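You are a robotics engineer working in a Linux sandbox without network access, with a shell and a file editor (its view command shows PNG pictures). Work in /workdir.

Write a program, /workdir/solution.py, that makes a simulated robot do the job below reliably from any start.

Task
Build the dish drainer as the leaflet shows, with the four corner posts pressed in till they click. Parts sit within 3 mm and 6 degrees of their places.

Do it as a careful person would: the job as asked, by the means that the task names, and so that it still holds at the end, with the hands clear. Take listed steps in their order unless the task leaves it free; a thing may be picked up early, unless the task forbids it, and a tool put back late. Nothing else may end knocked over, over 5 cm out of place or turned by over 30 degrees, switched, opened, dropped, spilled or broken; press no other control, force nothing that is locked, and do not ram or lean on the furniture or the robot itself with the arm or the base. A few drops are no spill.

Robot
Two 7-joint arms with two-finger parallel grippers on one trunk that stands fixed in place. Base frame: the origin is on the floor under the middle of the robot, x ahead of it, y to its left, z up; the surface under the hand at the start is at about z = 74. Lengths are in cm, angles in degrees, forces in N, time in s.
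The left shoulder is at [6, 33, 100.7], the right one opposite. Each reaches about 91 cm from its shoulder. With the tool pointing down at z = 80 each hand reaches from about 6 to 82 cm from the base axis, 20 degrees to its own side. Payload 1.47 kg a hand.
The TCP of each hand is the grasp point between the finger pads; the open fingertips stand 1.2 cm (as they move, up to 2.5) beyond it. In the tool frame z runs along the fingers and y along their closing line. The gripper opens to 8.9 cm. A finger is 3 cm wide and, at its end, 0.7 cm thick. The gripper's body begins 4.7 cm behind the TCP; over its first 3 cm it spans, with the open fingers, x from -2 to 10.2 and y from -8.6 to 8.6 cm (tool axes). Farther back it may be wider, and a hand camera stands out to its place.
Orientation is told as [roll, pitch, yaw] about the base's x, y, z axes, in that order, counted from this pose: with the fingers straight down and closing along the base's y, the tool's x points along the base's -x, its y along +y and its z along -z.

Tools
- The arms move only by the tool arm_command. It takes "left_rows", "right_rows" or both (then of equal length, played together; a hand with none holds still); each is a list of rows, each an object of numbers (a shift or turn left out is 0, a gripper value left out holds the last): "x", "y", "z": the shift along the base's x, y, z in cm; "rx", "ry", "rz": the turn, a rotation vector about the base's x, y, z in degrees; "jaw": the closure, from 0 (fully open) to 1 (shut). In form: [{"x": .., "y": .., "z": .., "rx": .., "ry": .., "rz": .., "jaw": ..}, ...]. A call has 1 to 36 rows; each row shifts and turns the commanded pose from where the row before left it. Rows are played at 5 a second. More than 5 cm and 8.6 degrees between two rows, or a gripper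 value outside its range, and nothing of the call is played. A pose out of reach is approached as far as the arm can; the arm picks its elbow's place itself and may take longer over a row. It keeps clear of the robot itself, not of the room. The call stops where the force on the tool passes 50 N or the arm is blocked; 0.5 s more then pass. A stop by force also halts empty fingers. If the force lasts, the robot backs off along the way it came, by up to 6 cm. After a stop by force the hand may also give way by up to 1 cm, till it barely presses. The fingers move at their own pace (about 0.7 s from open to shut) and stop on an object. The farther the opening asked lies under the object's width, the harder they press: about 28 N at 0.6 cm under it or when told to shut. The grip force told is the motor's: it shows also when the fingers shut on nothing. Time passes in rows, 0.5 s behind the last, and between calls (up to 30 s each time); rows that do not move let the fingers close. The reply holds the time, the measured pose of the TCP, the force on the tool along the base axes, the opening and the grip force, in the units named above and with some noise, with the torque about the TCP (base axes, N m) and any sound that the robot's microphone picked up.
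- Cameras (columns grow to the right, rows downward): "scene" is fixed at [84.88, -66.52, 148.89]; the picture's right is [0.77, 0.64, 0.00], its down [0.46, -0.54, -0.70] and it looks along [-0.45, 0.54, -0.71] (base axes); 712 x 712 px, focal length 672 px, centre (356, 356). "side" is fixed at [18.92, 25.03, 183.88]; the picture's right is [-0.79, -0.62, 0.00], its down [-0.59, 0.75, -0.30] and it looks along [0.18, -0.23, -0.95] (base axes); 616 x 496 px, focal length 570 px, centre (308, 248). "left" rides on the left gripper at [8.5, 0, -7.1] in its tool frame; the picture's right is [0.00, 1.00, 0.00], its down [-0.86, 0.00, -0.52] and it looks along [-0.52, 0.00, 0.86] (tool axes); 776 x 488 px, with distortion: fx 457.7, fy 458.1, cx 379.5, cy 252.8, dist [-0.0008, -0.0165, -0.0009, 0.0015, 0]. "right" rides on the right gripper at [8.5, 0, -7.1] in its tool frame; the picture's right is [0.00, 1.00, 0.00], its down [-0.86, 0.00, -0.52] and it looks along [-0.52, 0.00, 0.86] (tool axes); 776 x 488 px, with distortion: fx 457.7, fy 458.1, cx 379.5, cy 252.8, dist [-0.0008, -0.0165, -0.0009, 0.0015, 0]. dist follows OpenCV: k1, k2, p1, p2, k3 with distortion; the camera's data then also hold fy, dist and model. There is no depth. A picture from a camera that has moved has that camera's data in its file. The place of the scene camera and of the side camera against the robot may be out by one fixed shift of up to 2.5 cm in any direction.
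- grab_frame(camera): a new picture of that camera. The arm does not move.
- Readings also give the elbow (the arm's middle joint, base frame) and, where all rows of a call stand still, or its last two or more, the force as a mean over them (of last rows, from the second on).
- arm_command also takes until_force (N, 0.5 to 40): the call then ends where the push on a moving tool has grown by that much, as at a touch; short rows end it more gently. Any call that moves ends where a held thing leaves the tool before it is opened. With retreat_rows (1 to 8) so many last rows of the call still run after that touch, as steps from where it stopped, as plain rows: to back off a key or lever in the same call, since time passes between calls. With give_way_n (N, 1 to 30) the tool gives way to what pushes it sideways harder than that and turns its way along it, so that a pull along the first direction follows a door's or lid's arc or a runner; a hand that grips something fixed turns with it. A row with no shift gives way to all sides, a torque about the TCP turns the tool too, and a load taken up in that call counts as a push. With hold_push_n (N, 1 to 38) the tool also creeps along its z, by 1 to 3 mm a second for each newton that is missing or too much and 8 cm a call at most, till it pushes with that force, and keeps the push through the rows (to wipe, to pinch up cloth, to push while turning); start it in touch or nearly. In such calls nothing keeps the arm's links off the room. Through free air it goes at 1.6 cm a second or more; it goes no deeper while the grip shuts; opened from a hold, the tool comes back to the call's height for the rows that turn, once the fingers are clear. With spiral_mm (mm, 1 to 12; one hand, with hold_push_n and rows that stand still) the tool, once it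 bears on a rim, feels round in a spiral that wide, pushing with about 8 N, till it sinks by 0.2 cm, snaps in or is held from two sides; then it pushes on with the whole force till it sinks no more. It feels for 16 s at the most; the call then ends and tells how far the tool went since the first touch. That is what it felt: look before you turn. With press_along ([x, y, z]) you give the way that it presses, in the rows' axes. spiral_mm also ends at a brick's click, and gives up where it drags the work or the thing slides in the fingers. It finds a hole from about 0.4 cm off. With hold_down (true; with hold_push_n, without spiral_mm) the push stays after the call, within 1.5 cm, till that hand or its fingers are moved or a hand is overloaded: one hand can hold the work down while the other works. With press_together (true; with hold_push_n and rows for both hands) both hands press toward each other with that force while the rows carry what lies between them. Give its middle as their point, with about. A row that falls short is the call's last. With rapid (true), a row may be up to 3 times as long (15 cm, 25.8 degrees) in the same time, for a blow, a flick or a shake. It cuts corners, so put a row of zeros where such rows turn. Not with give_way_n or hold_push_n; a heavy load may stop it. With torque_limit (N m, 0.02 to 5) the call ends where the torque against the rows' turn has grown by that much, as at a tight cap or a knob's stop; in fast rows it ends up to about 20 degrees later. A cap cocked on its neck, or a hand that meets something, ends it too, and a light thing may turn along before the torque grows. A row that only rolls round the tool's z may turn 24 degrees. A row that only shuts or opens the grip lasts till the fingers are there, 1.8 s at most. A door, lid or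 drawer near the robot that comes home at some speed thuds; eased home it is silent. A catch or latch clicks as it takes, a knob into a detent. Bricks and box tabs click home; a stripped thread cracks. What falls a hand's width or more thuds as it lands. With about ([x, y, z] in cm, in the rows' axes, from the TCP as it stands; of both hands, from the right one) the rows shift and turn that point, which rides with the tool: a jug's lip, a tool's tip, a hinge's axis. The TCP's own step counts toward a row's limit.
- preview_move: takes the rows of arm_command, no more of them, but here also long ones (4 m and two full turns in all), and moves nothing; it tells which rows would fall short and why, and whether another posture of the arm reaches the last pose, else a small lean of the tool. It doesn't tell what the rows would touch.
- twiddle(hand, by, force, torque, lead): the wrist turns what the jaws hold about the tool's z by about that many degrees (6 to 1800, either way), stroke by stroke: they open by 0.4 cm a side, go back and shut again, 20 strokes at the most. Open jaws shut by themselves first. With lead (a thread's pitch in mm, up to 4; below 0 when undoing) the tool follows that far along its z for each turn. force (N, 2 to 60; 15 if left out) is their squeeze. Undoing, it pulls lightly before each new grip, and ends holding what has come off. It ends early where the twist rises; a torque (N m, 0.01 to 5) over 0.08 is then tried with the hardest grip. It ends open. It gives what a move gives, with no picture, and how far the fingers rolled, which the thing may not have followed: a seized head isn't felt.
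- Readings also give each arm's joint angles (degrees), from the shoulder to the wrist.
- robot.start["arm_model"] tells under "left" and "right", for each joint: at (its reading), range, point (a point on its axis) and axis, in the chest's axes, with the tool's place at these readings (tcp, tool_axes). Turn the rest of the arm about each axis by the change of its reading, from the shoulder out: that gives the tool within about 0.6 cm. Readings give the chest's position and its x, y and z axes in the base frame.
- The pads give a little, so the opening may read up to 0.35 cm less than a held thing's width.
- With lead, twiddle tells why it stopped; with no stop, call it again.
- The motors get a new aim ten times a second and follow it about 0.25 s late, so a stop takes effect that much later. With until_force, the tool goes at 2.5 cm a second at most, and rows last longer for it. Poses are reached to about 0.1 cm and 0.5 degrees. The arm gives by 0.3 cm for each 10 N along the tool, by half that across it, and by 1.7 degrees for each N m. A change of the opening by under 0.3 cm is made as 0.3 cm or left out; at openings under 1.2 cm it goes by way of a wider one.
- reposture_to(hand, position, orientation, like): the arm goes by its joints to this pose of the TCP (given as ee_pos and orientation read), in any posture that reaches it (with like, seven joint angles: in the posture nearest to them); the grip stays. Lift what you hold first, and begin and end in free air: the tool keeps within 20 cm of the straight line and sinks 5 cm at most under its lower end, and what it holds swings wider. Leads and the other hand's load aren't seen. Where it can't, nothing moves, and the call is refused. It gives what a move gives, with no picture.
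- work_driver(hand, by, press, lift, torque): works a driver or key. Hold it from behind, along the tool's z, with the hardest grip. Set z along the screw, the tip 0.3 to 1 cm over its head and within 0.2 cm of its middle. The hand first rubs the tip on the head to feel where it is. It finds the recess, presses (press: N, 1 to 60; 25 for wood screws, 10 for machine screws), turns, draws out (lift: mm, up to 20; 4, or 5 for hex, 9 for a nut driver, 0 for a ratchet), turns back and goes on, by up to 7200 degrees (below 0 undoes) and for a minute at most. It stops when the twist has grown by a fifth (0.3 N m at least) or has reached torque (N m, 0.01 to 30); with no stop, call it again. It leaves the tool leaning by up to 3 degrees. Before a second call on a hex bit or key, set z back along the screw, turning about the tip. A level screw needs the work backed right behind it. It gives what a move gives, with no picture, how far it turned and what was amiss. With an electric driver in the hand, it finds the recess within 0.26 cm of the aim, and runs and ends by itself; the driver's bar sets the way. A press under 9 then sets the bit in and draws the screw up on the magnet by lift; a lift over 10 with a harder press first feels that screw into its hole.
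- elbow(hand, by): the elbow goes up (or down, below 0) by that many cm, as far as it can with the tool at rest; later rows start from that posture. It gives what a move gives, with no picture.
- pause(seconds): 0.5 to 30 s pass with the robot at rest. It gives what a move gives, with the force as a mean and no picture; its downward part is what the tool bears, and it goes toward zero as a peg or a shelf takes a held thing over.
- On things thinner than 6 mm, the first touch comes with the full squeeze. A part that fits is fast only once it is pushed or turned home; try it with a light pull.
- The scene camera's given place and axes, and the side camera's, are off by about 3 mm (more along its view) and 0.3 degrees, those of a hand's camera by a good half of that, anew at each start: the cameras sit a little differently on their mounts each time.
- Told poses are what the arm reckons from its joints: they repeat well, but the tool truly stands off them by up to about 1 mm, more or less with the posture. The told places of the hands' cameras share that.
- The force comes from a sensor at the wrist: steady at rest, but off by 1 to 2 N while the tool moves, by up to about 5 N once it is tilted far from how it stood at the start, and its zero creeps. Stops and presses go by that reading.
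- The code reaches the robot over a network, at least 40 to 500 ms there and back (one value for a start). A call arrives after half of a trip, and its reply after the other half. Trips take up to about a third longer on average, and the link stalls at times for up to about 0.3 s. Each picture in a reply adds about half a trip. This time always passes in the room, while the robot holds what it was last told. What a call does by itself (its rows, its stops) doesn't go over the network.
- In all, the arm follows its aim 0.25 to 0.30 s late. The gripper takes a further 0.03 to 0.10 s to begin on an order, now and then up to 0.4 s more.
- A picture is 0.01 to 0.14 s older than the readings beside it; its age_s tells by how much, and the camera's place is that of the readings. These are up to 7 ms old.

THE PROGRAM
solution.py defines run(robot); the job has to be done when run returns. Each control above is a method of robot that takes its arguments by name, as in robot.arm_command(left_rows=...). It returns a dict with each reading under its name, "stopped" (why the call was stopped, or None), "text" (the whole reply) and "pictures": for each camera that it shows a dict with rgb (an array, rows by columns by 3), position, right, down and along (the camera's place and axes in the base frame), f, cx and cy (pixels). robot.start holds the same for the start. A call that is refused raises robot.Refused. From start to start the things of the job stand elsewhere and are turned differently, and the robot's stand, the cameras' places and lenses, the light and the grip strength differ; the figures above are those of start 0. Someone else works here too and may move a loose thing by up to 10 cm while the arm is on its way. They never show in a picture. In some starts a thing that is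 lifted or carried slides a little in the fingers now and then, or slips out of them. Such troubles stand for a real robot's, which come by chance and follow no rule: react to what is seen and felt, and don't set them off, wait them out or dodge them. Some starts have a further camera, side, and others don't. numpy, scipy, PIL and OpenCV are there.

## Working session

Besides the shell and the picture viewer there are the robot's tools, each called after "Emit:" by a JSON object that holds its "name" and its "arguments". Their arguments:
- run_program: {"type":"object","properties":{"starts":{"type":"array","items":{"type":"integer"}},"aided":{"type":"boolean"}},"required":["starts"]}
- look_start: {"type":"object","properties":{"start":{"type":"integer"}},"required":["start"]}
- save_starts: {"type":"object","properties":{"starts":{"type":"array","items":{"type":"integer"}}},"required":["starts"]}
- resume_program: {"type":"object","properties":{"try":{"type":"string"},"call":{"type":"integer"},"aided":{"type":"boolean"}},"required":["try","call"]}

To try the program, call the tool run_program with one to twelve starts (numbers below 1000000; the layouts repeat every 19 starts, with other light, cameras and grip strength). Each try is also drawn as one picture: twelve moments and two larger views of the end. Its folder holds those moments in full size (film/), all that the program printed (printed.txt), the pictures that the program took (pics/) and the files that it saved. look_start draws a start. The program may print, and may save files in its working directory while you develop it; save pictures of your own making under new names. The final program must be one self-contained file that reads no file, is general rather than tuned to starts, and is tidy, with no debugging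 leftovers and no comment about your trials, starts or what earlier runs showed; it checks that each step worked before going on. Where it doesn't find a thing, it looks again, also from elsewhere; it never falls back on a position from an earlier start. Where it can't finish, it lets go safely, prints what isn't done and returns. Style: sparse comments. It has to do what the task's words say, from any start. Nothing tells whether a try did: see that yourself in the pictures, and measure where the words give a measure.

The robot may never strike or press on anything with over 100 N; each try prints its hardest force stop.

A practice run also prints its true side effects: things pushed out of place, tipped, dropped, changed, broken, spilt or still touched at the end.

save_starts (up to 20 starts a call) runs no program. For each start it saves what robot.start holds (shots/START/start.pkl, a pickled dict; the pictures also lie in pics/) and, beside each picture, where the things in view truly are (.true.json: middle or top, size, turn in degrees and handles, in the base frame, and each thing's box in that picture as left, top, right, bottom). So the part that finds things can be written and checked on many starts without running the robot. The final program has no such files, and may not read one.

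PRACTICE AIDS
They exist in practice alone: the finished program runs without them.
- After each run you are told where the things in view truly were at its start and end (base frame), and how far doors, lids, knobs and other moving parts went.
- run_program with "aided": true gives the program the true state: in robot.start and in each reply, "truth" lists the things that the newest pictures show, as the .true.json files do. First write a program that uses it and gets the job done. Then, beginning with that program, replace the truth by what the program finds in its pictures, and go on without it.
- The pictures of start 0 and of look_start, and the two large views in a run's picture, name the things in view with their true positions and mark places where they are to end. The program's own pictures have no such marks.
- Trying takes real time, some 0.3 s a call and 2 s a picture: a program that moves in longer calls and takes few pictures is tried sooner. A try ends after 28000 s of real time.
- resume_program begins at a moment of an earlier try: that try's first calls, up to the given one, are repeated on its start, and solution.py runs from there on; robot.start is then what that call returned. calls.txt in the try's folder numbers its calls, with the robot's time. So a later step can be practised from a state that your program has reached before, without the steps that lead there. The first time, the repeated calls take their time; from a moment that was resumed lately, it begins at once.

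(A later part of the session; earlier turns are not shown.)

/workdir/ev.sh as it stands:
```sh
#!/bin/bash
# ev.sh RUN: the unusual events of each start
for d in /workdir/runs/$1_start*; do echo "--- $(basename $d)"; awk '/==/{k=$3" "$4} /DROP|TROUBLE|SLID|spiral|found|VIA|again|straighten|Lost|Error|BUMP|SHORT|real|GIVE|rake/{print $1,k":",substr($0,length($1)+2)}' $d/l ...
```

```bash
cd /workdir && ls && ./ev.sh 021 | head -150
```

```text
build.py
ev.sh
hl.sh
lg.sh
lib
pics
runs
shots
solution.py
src
src_v1
src_v2
src_v3
src_v4
src_v5
start0
t1.py
t10.py
t11.py
t12.py
t13.py
t14.py
t15.py
t16.py
t17.py
t18.py
t19.py
t2.py
t20.py
t21.py
t22.py
t23.py
t3.py
t4.py
t5.py
t6.py
t7.py
t8.py
t9.py
v
--- 021_start111
56 runner left: == runner left 8.94 <6.35 2.32 .80|-90.0 0 145.0> <44.91 -5.18 85.04|-135.0 0 0> VIA
94 runner right: SLID (125.32 .64) wide (187.27 .77) <-.18 .10 .16|-2.2 -.2 -2.0>
110 runner right: SLID (62.43 .63) wide (113.84 .85) <.05 .05 -.05|.3 1.3 .1>
118 runner left: == runner left 2.35 <5.67 2.17 .80|90.0 0 -12.0> <44.91 -5.18 85.04|-135.0 0 0> VIA
140 runner right: SLID (-33.14 .26) wide (147.30 .76) <.01 .02 .33|-2.1 -.4 -.2>
151 runner right: SLID (114.42 .74) wide (138.35 .81) <.07 .07 -.01|1.0 .5 0>
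242 hoop left: straighten (-.04 0 -.23) (.20 .20 .30)
247 hoop left: straighten (.06 -.07 -.24) (-.20 .10 .40)
303 holder right: SLID (42.13 .52) wide (76.93 .66) <.07 .05 .22|.1 .4 .4>
454 rail right: SLID (45.14 .54) wide (97.06 .76) <.02 .05 .23|.6 0 .2>
522 peg right: SLID (19.68 .54) wide (28.58 .62) <.10 .04 -.17|-.1 -.5 0>
591 peg left: straighten (.04 -.07 -.23) (-.20 .20 .70)
596 peg left: straighten (.15 -.01 -.25) (-.20 .40 .90)
601 peg left: straighten (.12 .01 -.22) (-.40 .20 .80)
613 peg left: real 1484.79 cpu 142.12
--- 021_start79
75 runner left: == runner left 2.55 <0 1.92 .80|-90.0 0 180.0> <48.00 -1.15 85.04|-135.0 0 0> VIA
94 runner left: SLID (3.51 .44) wide (18.05 .91) <-4.85 -.05 -.23|.1 -.2 -.2>
94 runner left: TROUBLE the runner has been moved <37.49 29.65 76.97|-179.9 -.1 -82.4> 1.59
120 runner left: found runner (36.81 34.51 75.00) .58 <36.07 34.47 75.00|90.0 0 97.6>
141 runner left: found runner (36.86 34.57 75.00) .64 <36.05 34.48 75.00|90.0 0 97.6>
148 runner left: found runner (51.99 40.84 75.00) .69 <36.09 34.48 75.00|90.0 0 97.6>
172 runner left: found runner (36.88 34.58 75.00) .65 <36.07 34.48 75.00|90.0 0 97.6>
179 runner left: found runner (51.99 13.84 75.00) .68 <36.07 34.47 75.00|90.0 0 97.7>
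203 runner left: found runner (36.86 34.57 75.00) .65 <36.06 34.49 75.00|90.0 0 97.6>
212 runner left: found runner (51.99 -16.16 75.00) .45 <55.24 -41.37 78.37|106.6 -1.4 .1>
219 runner left: found runner (55.24 -42.14 78.14) .29 <55.15 -41.23 77.34|116.8 0 -1.2>
226 runner left: found runner (51.99 -43.16 75.00) .39 <59.78 -16.08 76.41|91.4 2.2 178.7>
233 runner left: found runner (59.80 -15.28 76.39) .41 <59.43 -14.96 74.97|99.4 .2 -179.4>
233 runner left: == runner left 2.42 <-2.64 1.92 .80|-90.0 0 180.0> <48.00 -1.15 85.04|-135.0 0 0> VIA
268 runner right: SLID (14.68 .41) wide (98.12 .75) <.03 -.01 .11|.9 -4.0 .1>
351 hoop left: SLID (32.28 .55) wide (51.73 .67) <.01 .04 -.33|.2 .8 0>
389 hoop left: SLID (27.61 .52) wide (56.06 .69) <0 .04 1.04|.1 .1 0>
412 holder right: SLID (46.59 .53) wide (60.50 .59) <-.04 -.03 .04|.8 -.3 .3>
425 holder right: SLID (-.66 .35) wide (56.26 .59) <.06 .03 .38|-.6 .4 -.1>
552 rail right: SLID (30.77 .49) wide (72.95 .67) <-.12 -.01 .24|.8 -.1 .1>
570 rail right: SLID (52.61 .57) wide (78.35 .68) <.05 .01 .14|-.6 .1 0>
607 peg right: SLID (-4.73 .30) wide (35.92 .65) <-.02 0 1.84|-.1 .7 0>
643 peg right: SLID (14.79 .53) wide (21.06 .58) <0 -.02 .02|-.9 .5 -.1>
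664 peg right: straighten (-.01 .04 -.17) (1.20 1.10 .80)
672 peg right: straighten (.01 .02 -.18) (1.50 1.30 .40)
677 peg right: straighten (.02 .01 -.18) (1.30 1.20 .40)
685 peg right: straighten (0 -.09 -.17) (1.10 .90 .80)
690 peg right: straighten (0 -.02 -.15) (1.40 1.00 .40)
701 peg right: real 1881.61 cpu 362.78
--- 021_start81
59 : found runner (32.68 21.57 75.00) .84 <25.62 14.89 74.00|0 0 93.9>
506 peg right: real 1242.09 cpu 138.31
--- 021_start82
66 runner left: SLID (-8.15 .28) wide (59.58 .80) <0 .05 .64|.3 .2 -.1>
471 peg right: straighten (.09 -.01 -.14) (.30 -.10 .50)
476 peg right: straighten (.03 .01 -.13) (.40 0 0)
481 peg right: straighten (.02 .04 -.11) (.30 0 .10)
492 peg right: real 1237.85 cpu 128.11
--- 021_start84
157 hoop left: straighten (.05 .02 -.17) (.30 0 .50)
463 peg right: real 1190.10 cpu 128.36
--- 021_start85
66 runner left: SLID (12.80 .44) wide (62.88 .80) <-.07 -.04 .38|-.7 .1 -.1>
71 runner left: SLID (114.23 .69) wide (145.61 .78) <-.01 .02 .06|-2.9 -.3 .1>
485 peg right: straighten (.05 .04 -.13) (.80 .10 .40)
494 peg right: straighten (0 .10 -.18) (-.50 .10 1.10)
499 peg right: straighten (.04 -.01 -.17) (-.20 .20 .80)
510 peg right: real 1357.49 cpu 139.87
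--- 021_start87
478 peg right: straighten (-.01 .06 -.19) (.70 0 1.40)
483 peg right: straighten (.10 .05 -.16) (.80 .30 1.70)
494 peg right: real 1223.70 cpu 138.46
--- 021_start88
201 holder right: SLID (74.47 .67) wide (91.22 .74) <-.01 .03 .06|-.3 0 -.2>
242 post left: SLID (35.29 .68) wide (50.07 .83) <.08 .04 -.17|.1 -.4 0>
414 peg left: SLID (17.43 .59) wide (24.17 .67) <-.06 .03 -.02|-.1 .5 0>
450 peg left: real 1139.82 cpu 125.55
--- 021_start89
274 post left: SLID (30.90 .71) wide (43.51 .80) <.05 -.02 -.01|-.1 1.9 0>
314 post right: SLID (34.07 .62) wide (44.90 .71) <.05 .01 -.08|.2 .2 0>
444 peg left: SLID (21.48 .57) wide (28.94 .65) <.18 -.02 -.16|-.2 -.4 0>
466 peg left: straighten (.04 .10 -.18) (.40 .20 .90)
471 peg left: straighten (.03 .04 -.20) (-.20 .20 .50)
484 peg left: real 1226.62 cpu 127.27
--- 021_start90
54 : found runner (35.11 24.85 75.00) .73 <26.67 14.64 74.53|1.0 -3.4 89.1>
160 hoop left: SLID (37.83 .58) wide (58.22 .70) <-.03 .03 -.26|0 -.3 .1>
174 hoop left: straighten (.04 .01 -.16) (-.40 .10 1.00)
179 hoop left: straighten (-.01 .09 -.15) (-.40 .30 .70)
280 divider right: SLID (46.43 .58) wide (65.09 .67) <.31 .04 -.22|0 1.6 -.4>
322 divider right: spiral 8.21
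323 divider right: TROUBLE the divider would not go in <48.05 -5.02 92.04|179.9 1.0 93.9> .29
329 divider right: SLID (59.41 .63) wide (76.36 .71) <-.20 .02 .04|.1 -3.0 -.5>
375 divider right: straighten (.06 .07 -.16) (-.20 .20 1.00)
380 divider right: straighten (.09 .06 -.16) (-.70 .40 1.30)
423 post left: SLID (26.61 .60) wide (55.01 .81) <.14 .02 .13|-.1 .1 0>
606 peg right: real 1456.31 cpu 156.00
--- 021_start91
67 runner left: SLID (92.97 .68) wide (115.69 .75) <-.12 .01 .11|.6 -.4 0>
294 post right: SLID (37.50 .68) wide (48.35 .76) <-.03 -.01 .14|0 1.1 0>
383 peg left: SLID (26.72 .64) wide (37.85 .76) <.09 0 -.11|0 .1 0>
455 peg left: SLID (21.69 .64) wide (31.48 .74) <-.08 -.01 .09|.2 .9 0>
472 peg left: real 1161.94 cpu 125.04
--- 021_start92
60 runner left: == runner left 2.35 <5.67 2.17 .80|90.0 0 -12.0> <44.77 -5.18 85.04|-135.0 0 0> VIA
109 runner left: == runner left 8.98 <6.35 2.32 .80|-90.0 0 145.0> <44.77 -5.18 85.04|-135.0 0 0> VIA
150 runner right: SLID (112.72 .62) wide (214.96 .85) <0 .01 .16|1.0 .3 .8>
595 peg left: straighten (-.01 .05 -.13) (.10 -.80 -.10)
600 peg left: straighten (.04 .03 -.15) (0 -.60 -.20)
612 peg left: real 1364.31 cpu 141.94
```

```bash
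cd /workdir && cat src/10_geom.py src/20_shapes.py src/30_fit.py
```

```text
"""Builds the dish drainer: every part is located by fitting its edge model to hand-camera
pictures, carried by whichever arm can reach, and inserted under sight and touch."""
import contextlib
import functools
import itertools
from collections import namedtuple

import cv2
import numpy as np
from numpy.linalg import inv
from scipy import fft
from scipy.optimize import linear_sum_assignment
from scipy.spatial.transform import Rotation

EX, EY, EZ = np.eye(3)
TABLE, TABLE_EDGE = 74., 22.


# ---------------------------------------------------------------- frames

def frame(p=(0, 0, 0), yaw=0., pitch=0., roll=0.):
    T = np.eye(4)
    T[:3, :3] = Rotation.from_euler('xyz', [roll, pitch, yaw], degrees=True).as_matrix()
    T[:3, 3] = p
    return T


def twist(v):
    T = np.eye(4)
    T[:3, :3] = Rotation.from_rotvec(v[3:]).as_matrix()
    T[:3, 3] = v[:3]
    return T


def untwist(T):
    return np.r_[T[:3, 3], Rotation.from_matrix(T[:3, :3]).as_rotvec()]


def put(T, p):
    return np.asarray(p, float) @ T[:3, :3].T + T[:3, 3]


def shifted(T, d):
    U = T.copy()
    U[:3, 3] += d
    return U


def turned(T, R, point):
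    """T turned by R about a point, both given in the frame that T stands in."""
    return frame(point) @ R @ frame(np.negative(point)) @ T


def norm(v):
    return np.linalg.norm(v, axis=-1)


def unit(v):
    v = np.asarray(v, float)
    return v / np.maximum(norm(v), 1e-9)[..., None]


def yaw_of(T):
    return np.degrees(np.arctan2(T[1, 0], T[0, 0]))


def angle(a, b):
    return np.degrees(np.arccos(np.clip(unit(a) @ unit(b), -1, 1)))


def wrap(a):
    return (a + 180.) % 360. - 180.


def along(a, b):
    """A frame midway between a and b whose z runs from a to b."""
    z = unit(np.subtract(b, a))
    x = unit(np.cross(EY if abs(z[1]) < .9 else EX, z))
    T = np.eye(4)
    T[:3] = np.c_[x, np.cross(z, x), z, np.add(a, b) / 2]
    return T


class Solids:
    """Boxes and cylinders: frames, half sizes, roundness and the body that each belongs to."""

    def __init__(self, items):
        self.items = items
        self.T = np.array([i[0] for i in items]).reshape(-1, 4, 4)
        self.half = np.array([i[1] for i in items]).reshape(-1, 3)
        self.round = np.array([i[2] for i in items], bool)
        self.owner = np.array([id(i[3]) for i in items])

    def near(self, p, radius):
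        keep = self.distance(np.array([p])).min(0) < radius if self.items else []
        return Solids([i for i, k in zip(self.items, keep) if k])

    def distance(self, P):
        q = np.abs(np.einsum('mji,nmj->nmi', self.T[:, :3, :3], P[:, None] - self.T[:, :3, 3], optimize=True))
        q[:, self.round, 0] = np.hypot(q[:, self.round, 0], q[:, self.round, 1])
        q[:, self.round, 1] = 0
        q -= self.half
        return norm(np.maximum(q, 0)) + np.minimum(q.max(-1), 0)

    def least(self, P, limit):
        """Each point's distance to the nearest solid, told exactly only where it is under limit."""
        extent = np.einsum('mij,mj->mi', np.abs(self.T[:, :3, :3]), self.half) + limit
        close = (np.abs(P[:, None] - self.T[:, :3, 3]) < extent).all(2).any(1)
        gap = np.full(len(P), float(limit))
        if close.any():
            gap[close] = self.distance(P[close]).min(1)
        return gap

    def hide(self, P, eye, own, margin=.08):
        """Which of the points P on the body own cannot be seen from eye."""
        hidden = np.zeros(len(P), bool)
        to, span = self.T[:, :3, 3] - eye, norm(P - eye)
        d = (P - eye) / span[:, None]
        n, m = np.nonzero((to ** 2).sum(1) - (d @ to.T) ** 2 < (norm(self.half) + 2 * margin) ** 2)
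        h = self.half[m] + np.where(self.owner[m] == id(own), -.025, margin)[:, None]
        o = np.einsum('kji,kj->ki', self.T[m, :3, :3], P[n] - self.T[m, :3, 3])
        v = np.einsum('kji,kj->ki', self.T[m, :3, :3], -d[n]) + 1e-9
        t0, t1 = (-h - o) / v, (h - o) / v
        lo, hi = np.minimum(t0, t1), np.maximum(t0, t1)
        k = self.round[m]
        a, b = (v[k, :2] ** 2).sum(1), (o[k, :2] * v[k, :2]).sum(1)
        root = np.sqrt(np.maximum(b * b - a * ((o[k, :2] ** 2).sum(1) - h[k, 0] ** 2), 0))
        lo[k, :2], hi[k, :2] = ((-b - root) / a)[:, None], ((-b + root) / a)[:, None]
        hidden[n[np.minimum(hi.min(1), span[n]) > np.maximum(lo.max(1), .3) + 1e-6]] = True
        return hidden


# ---------------------------------------------------------------- the parts

class Shape:
    """Edge samples and solids of a part; its origin is the middle of its underside and z is up.
    A sample is a point and a tangent. It may tell the way to its brighter side; on a rounded
    outline it has a signed radius and may tell which way that outline faces."""

    def __init__(self):
        self.rows, self.solids = [], []

    def edge(self, P, tangent, bright=0., radius=0., facing=0.):
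        n = np.ones((len(P), 3))
        self.rows.append(np.c_[P, n * unit(tangent), n * bright, n * facing, n[:, 0] * radius])

    def line(self, a, b, step=.4, **marks):
        n = max(2, round(norm(np.subtract(b, a)) / step))
        self.edge(a + np.outer((np.arange(n) + .5) / n, np.subtract(b, a)), np.subtract(b, a), **marks)

    def circle(self, x, y, z, r, bright=0, n=16):
        a = (np.arange(n) + .5) * 2 * np.pi / n
        out = np.c_[np.cos(a), np.sin(a), 0 * a]
        self.edge((x, y, z) + r * out, np.cross(EZ, out), bright * out)

    def outline(self, x, y, z, hx, hy, corner=0., bright=0, step=.4):
        a, b, q = hx - corner, hy - corner, np.radians([15, 45, 75])
        for s, t in SIGNS:
            self.line((x + s * hx, y, z), (x + s * hx, y + t * b, z), step, bright=bright * s * EX)
            self.line((x, y + t * hy, z), (x + s * a, y + t * hy, z), step, bright=bright * t * EY)
            if corner:
                out = np.c_[s * np.cos(q), t * np.sin(q), 0 * q]
                self.edge((x + s * a, y + t * b, z) + corner * out, np.cross(EZ, out), bright * out)

    def box(self, x, y, z0, z1, hx, hy, is_round=False):
        self.solids.append((frame((x, y, (z0 + z1) / 2)), (hx, hy, (z1 - z0) / 2), is_round))

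    def walls(self, x, z0, z1, hx, hy, thick):
        for s in (-1, 1):
            self.box(x + s * (hx - thick / 2), 0, z0, z1, thick / 2, hy)
            self.box(x, s * (hy - thick / 2), z0, z1, hx, thick / 2)

    def block(self, x, y, z0, z1, hx, hy, foot=True, step=.4):
        self.box(x, y, z0, z1, hx, hy)
        for z in (z1, z0)[:1 + foot]:
            self.outline(x, y, z, hx, hy, step=step)
        for s, t in SIGNS:
            self.line((x + s * hx, y + t * hy, z0), (x + s * hx, y + t * hy, z1), step)

    def bevel(self, a, b, r, facing, step=.4):
        for s in (-r, r):
            self.line(a, b, step, radius=s, facing=unit(facing))

    def rod(self, a, b, r, step=.25):
        self.solids.append((along(a, b), (r, r, norm(np.subtract(b, a)) / 2), True))
        self.bevel(a, b, r, (0, 0, 0), step)

    def done(self):
        E = np.vstack(self.rows)
        self.P, self.tangent, self.bright, self.facing, self.radius = E[:, :3], E[:, 3:6], E[:, 6:9], E[:, 9:12], E[:, 12]
        self.skin = np.vstack([put(F, box_skin(np.multiply(half, (.85, .85, 1) if is_round else 1), .7))
                               for F, half, is_round in self.solids])
        self.core = np.vstack([put(F, box_skin(np.multiply(half, .4), .7)) for F, half, _ in self.solids])
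        self.middle = (self.skin.min(0) + self.skin.max(0)) / 2
        return self

    def lowest(self, T):
        def bottom(F, half, is_round):
            slope = np.abs(F[2, :3])
            return F[2, 3] - slope[2] * half[2] - (half[0] * norm(slope[:2]) if is_round else slope[:2] @ half[:2])
        return min(bottom(T @ F, half, is_round) for F, half, is_round in self.solids)


def box_skin(half, step):
    """Points spread over the surface of a box."""
    P = np.stack(np.meshgrid(*(np.linspace(-h, h, int(np.ceil(2 * h / step)) + 1) for h in half)), -1).reshape(-1, 3)
    return P[(np.abs(P) > np.subtract(half, 1e-6)).any(1)]


SIGNS = list(itertools.product((-1, 1), repeat=2))
FLOOR, SOCKET_TOP, PIN_TOP, FRAME_TOP = .72, 2.45, 2.12, 1.89
SOCKET_X, SOCKET_Y, RUNNER_X, RUNNER_Y, FRAME_X = 12.2, 8.2, -3.2, 4., 9.4
HOOP_HOLES, PEG_HOLES, SHOULDER = (np.arange(6) - 2.5) * 2.5, (-4.5, 4.5), 6.6


def base_shape():
    s = Shape()
    s.box(0, 0, 0, FLOOR, 14, 10)
    s.walls(0, 0, 1.98, 14, 10, .28)
    s.outline(0, 0, 1.98, 14, 10, 1.24, step=.8)
    s.outline(0, 0, 1.98, 13.72, 9.72, .96, 1, .8)
    s.walls(FRAME_X, 0, FRAME_TOP, 2.86, 4.61, .3)
    s.outline(FRAME_X, 0, FRAME_TOP, 2.86, 4.61, bright=-1)
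    s.outline(FRAME_X, 0, FRAME_TOP, 2.56, 4.31, bright=1)
    for i, j in SIGNS:
        x, y = i * SOCKET_X, j * SOCKET_Y
        s.box(x, y, 0, SOCKET_TOP, 1.1, 1.1, True)
        s.circle(x, y, SOCKET_TOP, 1.1, -1, 32)
        s.circle(x, y, SOCKET_TOP, .715, 1, 32)
        x, y = RUNNER_X + i * 7.9, j * RUNNER_Y
        s.rod((x, y, FLOOR + .1), (x, y, PIN_TOP - .35), .4)
        s.circle(x, y, PIN_TOP, .24, -1, 10)
    return s.done()


def bar_shape(hx, hy, height, holes):
    s = Shape()
    s.block(0, 0, 0, height, hx, hy)
    for (x, r), z in itertools.product(holes, (0, height)):
        s.circle(x, 0, z, r, 1, 14)
    return s.done()


def hoop_shape():
    s = Shape()
    a = np.radians(np.arange(0, 181, 15))
    path = np.vstack([(0, 4, .3), np.c_[0 * a, 4.01 * np.cos(a), 4.05 + 4.01 * np.sin(a)], (0, -4, .3)])
    for p, q in zip(path, path[1:]):
        s.rod(p, q, .3, .35)
    for y in (-4, 4):
        s.circle(0, y, 0, .16, n=12)
    return s.done()


def holder_shape():
    s = Shape()
    a, b = 1.8, 3.55
    s.box(0, 0, 0, 6.5, 2.47, b)
    s.box(0, 0, 0, 6.5, a, 4.22)
    s.outline(0, 0, 8.5, 2.19, 3.94, .26, 1)
    for i in (-1, 1):
        s.box(i * 2.37, 0, 6.5, 8.4, .08, b)
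        s.box(0, i * 4.12, 6.5, 8.4, a, .08)
        for z, r, up in ((8.37, .13, 1), (.3, .3, -1)):
            s.bevel((i * (2.5 - r), -b, z), (i * (2.5 - r), b, z), r, (i, 0, up))
            s.bevel((-a, i * (4.25 - r), z), (a, i * (4.25 - r), z), r, (0, i, up))
    for i, j in SIGNS:
        s.box(i * a, j * b, 0, 7.9, .68, .68, True)
        s.bevel((i * a, j * b, .3), (i * a, j * b, 8.2), .7, (i, j, 0))
        for k in (-1, 1):
            s.line((i * 1.98, j * .32 + k * .13, 8.08), (i * 2.2, j * .32 + k * .13, 8.08), .08, bright=-k * EY)
    return s.done()


def divider_shape():
    s = Shape()
    s.block(0, 0, 0, 9.85, 2.125, .15, step=.3)
    return s.done()


def post_shape():
    s = Shape()
    s.rod((0, 0, .2), (0, 0, SHOULDER), .7)
    s.rod((0, 0, SHOULDER), (0, 0, 7.75), .4)
    s.circle(0, 0, .2, .7, n=24)
    s.circle(0, 0, SHOULDER, .7, n=24)
    s.circle(0, 0, 8.1, .24, n=10)
    return s.done()


def peg_shape():
    s = Shape()
    s.rod((0, 0, .35), (0, 0, 1.2), .4)
    s.rod((0, 0, 1.2), (0, 0, 5.22), .63)
    s.rod((0, 0, 5.22), (0, 0, 6.2), .65)
    for z, r, n in ((0, .24, 12), (1.2, .63, 20), (5.22, .65, 20), (6.4, .45, 14)):
        s.circle(0, 0, z, r, n=n)
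    return s.done()


def board_shape(hx, hy, bars):
    s = Shape()
    s.block(0, 0, 0, 1, hx, hy, False, .8)
    for x, y, top, bx, by in bars:
        s.block(x, y, 1, top, bx, by, False, .6)
    return s.done()


def leaflet_shape():
    """The leaflet on its stand; its origin is the middle of its lower edge."""
    s = Shape()
    s.box(9.5, 0, 0, .2, 9.5, 21)
    s.solids.append((frame(pitch=32) @ frame((.3, 0, 15)), (.3, 21.5, 15), False))
    s.line((0, -21, .1), (0, 21, .1), bright=EX)
    return s.done()


SHAPES = dict(
    base=base_shape(), hoop=hoop_shape(), holder=holder_shape(), divider=divider_shape(), post=post_shape(), peg=peg_shape(),
    runner=bar_shape(8.8, 1., 1.6, [(-7.9, .4), (7.9, .4)] + [(x, .315) for x in HOOP_HOLES]),
    rail=bar_shape(13.5, .9, 1.4, [(x, .425) for x in (-SOCKET_X, SOCKET_X) + PEG_HOLES]),
    leaflet=leaflet_shape(),
    tray=board_shape(14.48, 14, [(0, 10.8, 3., 12.5, 1.4), (0, 5.5, 2.6, 12.5, 1.1), (-7, -1, 3.2, 1.2, 2.8)]),
    rack=board_shape(14.48, 13, [(4, 0, 3.42, .9, 12), (12, 0, 3.42, .9, 12)]))


BARS = ('runner', 'rail')


class Body:
    """A thing in the room; its pose is kept against its parent (another body, a hand or the room)."""

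    def __init__(self, kind, local, parent=None):
        self.kind, self.local, self.parent = kind, local, parent

    @property
    def shape(self):
        return SHAPES[self.kind]

    def pose(self, view=None):
        return self.local if self.parent is None else self.parent.pose(view) @ self.local

    def middle(self):
        return put(self.pose(), self.shape.middle)

    def attach(self, parent):
        T = self.pose()
        self.parent = parent
        self.local = T if parent is None else inv(parent.pose()) @ T

    def line(self):
        return [self] + (self.parent.line() if isinstance(self.parent, Body) else [])

    def solids(self, view=None):
        T = self.pose(view)
        return [(T @ F, half, is_round, self) for F, half, is_round in self.shape.solids]


def finger_reach(width):
    """How far the fingertips stand beyond the TCP at this opening."""
    return np.interp(width, (0, 1.5, 3, 4.5, 6, 7.5, 8.9), (2.5, 2.52, 2.48, 2.35, 2.12, 1.75, 1.2))


def hand_boxes(width):
    """The gripper as boxes in the tool frame, each as its x, y and z range."""
    w, tip = width / 2, finger_reach(width)
    out, low = np.interp(width, (0, 3, 6, 8.9), (5.3, 6.5, 7.8, 8.7)), np.interp(width, (0, 3, 6, 8.9), (3.6, 4., 4.8, 6.))
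    half = [(1.55, w, w + .7, tip - 3.9, tip), (.8, w + .7, w + 1.3, tip - 3.9, tip - .8),
            (1.5, w, w + 1.75, tip - 7.3, tip - 3.9), (.75, w + 1.7, w + 2.8, tip - 7.3, tip - 4.9),
            (.75, w + 2.7, out, -low - 3.5, -low + .4)]
    boxes = [(-x, x, *sorted((s * y0, s * y1)), z0, z1) for x, y0, y1, z0, z1 in half for s in (-1, 1)]
    return boxes + [(-2.2, 2.8, -4.5, 4.5, -6.5, -4.5), (-2.8, 3., -4.9, 4.9, -9., -6.5), (-3.8, 3.8, -5., 5., -20., -9.),
                    (-5.9, -3., -2.2, 2.2, -11.8, -7.9), (7.2, 10.9, -1.8, 1.8, -9.8, -6.2), (3., 8., -.6, .6, -12.5, -9.)]


def hand_solids(T, width):
    return [(T @ frame(np.reshape(b, (3, 2)).mean(1)), np.diff(np.reshape(b, (3, 2))).ravel() / 2, False, None)
            for b in hand_boxes(width)]


@functools.cache
def hand_skin(width):
    """Points on the gripper, and which of them are on the fingertips."""
    skins = [put(T, box_skin(half, .5 if i < 4 else 1.4)) for i, (T, half, _, _) in enumerate(hand_solids(np.eye(4), width))]
    return np.vstack(skins), np.concatenate([np.full(len(P), i < 4) for i, P in enumerate(skins)])


# ---------------------------------------------------------------- pictures and edge fitting

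class View:
    """One undistorted picture, with the hands as they stood. The camera is told @ lens.local."""

    def __init__(self, picture, lens, hands):
        self.K = np.array([[picture['f'], 0, picture['cx']], [0, picture.get('fy', picture['f']), picture['cy']], [0, 0, 1.]])
        rgb = np.ascontiguousarray(picture['rgb'], np.float32)
        self.size = rgb.shape[1::-1]
        grid = cv2.initUndistortRectifyMap(self.K, np.array(picture.get('dist', [0] * 5), float), None, self.K, self.size, cv2.CV_32F)
        rgb = cv2.remap(rgb, *grid, cv2.INTER_CUBIC, borderMode=cv2.BORDER_REPLICATE)
        light = rgb @ np.float32([.3, .55, .15])
        warm = cv2.GaussianBlur(rgb[..., 0] - rgb[..., 2], (0, 0), .9)
        self.image = cv2.GaussianBlur(np.dstack([light, warm]), (0, 0), .7)
        self.told, self.lens, self.hands = told_camera(picture), lens, hands
        self.slack = Body(None, np.eye(4))

    def camera(self):
        return shifted(self.told @ self.lens.local, self.slack.local[:3, 3])

    def project(self, P):
        c = put(inv(self.camera()), P)
        z = np.maximum(c[..., 2:], 1e-3)
        return c[..., :2] / z * self.K.diagonal()[:2] + self.K[:2, 2], c

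    def inside(self, uv, pad=3):
        return ((uv > pad) & (uv < np.array(self.size) - 1 - pad)).all(-1)

    def sample(self, uv):
        uv = uv.astype(np.float32)
        return cv2.remap(self.image, uv[..., 0], uv[..., 1], cv2.INTER_CUBIC, borderMode=cv2.BORDER_REPLICATE)

    def blockers(self, bodies):
        hands = [s for T, w in self.hands.values() for s in hand_solids(T, w) if norm(s[0][:3, 3] - self.told[:3, 3]) > 5]
        return Solids([s for b in bodies for s in b.solids(self)] + hands)


def told_camera(picture):
    T = np.eye(4)
    T[:3, :3] = Rotation.from_matrix(np.c_[picture['right'], picture['down'], picture['along']]).as_matrix()
    T[:3, 3] = picture['position']
    return T


class Edges:
    """The samples of one body that show in one view, and the picture's edges near each of them."""

    def __init__(self, view, body, blockers):
        self.view, self.body, self.index = view, body, np.arange(len(body.shape.P))
        P, tangent, _ = self.world()
        eye = view.camera()[:3, 3]
        uv, c = view.project(P)
        s, T = body.shape, body.pose(view)
        faces = (unit(put(inv(T), P) - s.P) * s.facing).sum(1) >= .68 * norm(s.facing)
        k = np.flatnonzero(faces & view.inside(uv) & (c[:, 2] > 3) & (norm(np.cross(tangent, unit(eye - P))) > .2))
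        self.index = k[~blockers.hide(P[k], eye, body)]

    def world(self):
        s, k, T = self.body.shape, self.index, self.body.pose(self.view)
        P, tangent = put(T, s.P[k]), s.tangent[k] @ T[:3, :3].T
        across = unit(np.cross(tangent, self.view.camera()[:3, 3] - P))
        return P + across * s.radius[k, None], tangent, s.bright[k] @ T[:3, :3].T

    def search(self, reach):
        """Finds the four strongest edges across each sample, within reach (cm) of it."""
        P, tangent, bright = self.world()
        uv, c = self.view.project(P)
        t = unit(self.view.project(P + .01 * tangent)[0] - uv)
        self.normal = t[:, ::-1] * (1, -1)
        sign = np.sign(((self.view.project(P + .01 * bright)[0] - uv) * self.normal).sum(1))[:, None]
        self.scale = self.view.K[0, 0] / c[:, 2]
        n = int(min(40, reach * self.scale.max() + 3) * 2)
        s = np.arange(-n, n + 1) / 2
        profile = sum(self.view.sample((uv + o * t)[:, None] + s[:, None] * self.normal[:, None]) for o in (-1.2, 0, 1.2)) / 3
        g = profile[:, 2:] - profile[:, :-2]
        power = np.hypot(g[..., 0], .8 * g[..., 1]) * np.where(sign * g[..., 0] < 0, .15, 1)
        power /= 1.5 + .025 * profile[:, 1:-1, 0]
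        a, b, d = power[:, :-2], power[:, 1:-1], power[:, 2:]
        peak = np.where((b > a) & (b >= d), b, 0)
        best = np.argsort(-peak, axis=1)[:, :4]
        place = s[2:-2] + .25 * (a - d) / np.minimum(a - 2 * b + d, -1e-6)
        self.place = np.take_along_axis(place, best, 1) + (uv * self.normal).sum(1)[:, None]
        strength = np.take_along_axis(peak, best, 1) ** 2
        self.strength = strength / (1.5 + strength)

    def match(self, spread):
        """Each sample's way to its edge (pixels), its weight, and how that way changes as the point moves."""
        P = self.world()[0]
        uv, c = self.view.project(P)
        off = self.place - (uv * self.normal).sum(1)[:, None]
        sigma = np.maximum(spread * self.scale, .55)[:, None]
        w = self.strength * np.exp(-.5 * (off / sigma) ** 2)
        total = w.sum(1) + 1e-9
        nf = self.normal * self.view.K.diagonal()[:2] / c[:, 2:]
        slope = np.c_[nf, -(nf * c[:, :2]).sum(1) / c[:, 2]] @ self.view.camera()[:3, :3].T
        return P, (w * off).sum(1) / total, total / (total + .3) / sigma[:, 0] ** 2, slope

    def support(self):
        off = self.place - (self.view.project(self.world()[0])[0] * self.normal).sum(1)[:, None]
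        return (self.strength * np.exp(-.5 * (off / np.maximum(.035 * self.scale, 1.)[:, None]) ** 2)).max(1)


class Free:
    """Lets a body move in a fit, by about shift (cm) and turn (degrees) along and about the axes of
    pivot, a frame in the body's own coordinates."""

    def __init__(self, body, shift, turn, pivot=np.eye(4)):
        self.body, self.pivot, self.start, self.x = body, pivot, body.local.copy(), np.zeros(6)
        self.sigma = np.r_[np.ones(3) * shift, np.radians(np.ones(3) * turn)] + 1e-5

    def step(self, dx):
        self.x += dx
        self.body.local = self.start @ self.pivot @ twist(self.x) @ inv(self.pivot)

    def slopes(self, edges, P, slope):
        view = edges.view
        if self.body is view.slack:
            return np.c_[-slope, 0 * slope]
        if self.body is view.lens:
            F, slope = view.camera(), -slope
        elif self.body in edges.body.line():
            F = self.body.pose(view) @ self.pivot
        else:
            return None
        return np.c_[slope @ F[:3, :3], np.cross(P - F[:3, 3], slope) @ F[:3, :3]]


def fit(views, bodies, free, scene, reach=.4):
    """Moves the free bodies till the edges of bodies lie on those in the views. Returns for each body
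    the share of its visible samples that found an edge, and their number."""
    spreads = [s for s in (1., .6, .35, .2, .12, .07) if s < reach] + [.04, .02]
    prior = np.concatenate([f.sigma for f in free]) ** -2 if free else None
    for stage, spread in enumerate(spreads if free else spreads[-1:]):
        if stage == 0 or spread in (.2, .04):
            sets = []
            for view in views:
                blockers = view.blockers(scene)
                sets += [e for e in (Edges(view, b, blockers) for b in bodies) if len(e.index) > 3]
        for e in sets:
            e.search(2.5 * spread)
        for _ in range(4 if free else 0):
            H, g = np.diag(prior), -prior * np.concatenate([f.x for f in free])
            for e in sets:
                P, off, weight, slope = e.match(spread)
                blocks = [(i, J) for i, J in enumerate(f.slopes(e, P, slope) for f in free) if J is not None]
                if blocks:
                    k = np.concatenate([np.arange(6) + 6 * i for i, _ in blocks])
                    J = np.hstack([J for _, J in blocks])
                    JW = J.T * weight * .3
                    H[np.ix_(k, k)] += JW @ J
                    g[k] += JW @ off
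            for f, dx in zip(free, np.linalg.solve(H, g).reshape(-1, 6)):
                f.step(dx)
    found = {b: np.concatenate([e.support() for e in sets if e.body is b] + [[]]) for b in bodies}
    return {b: (s.mean() if len(s) else 0., len(s)) for b, s in found.items()}
```

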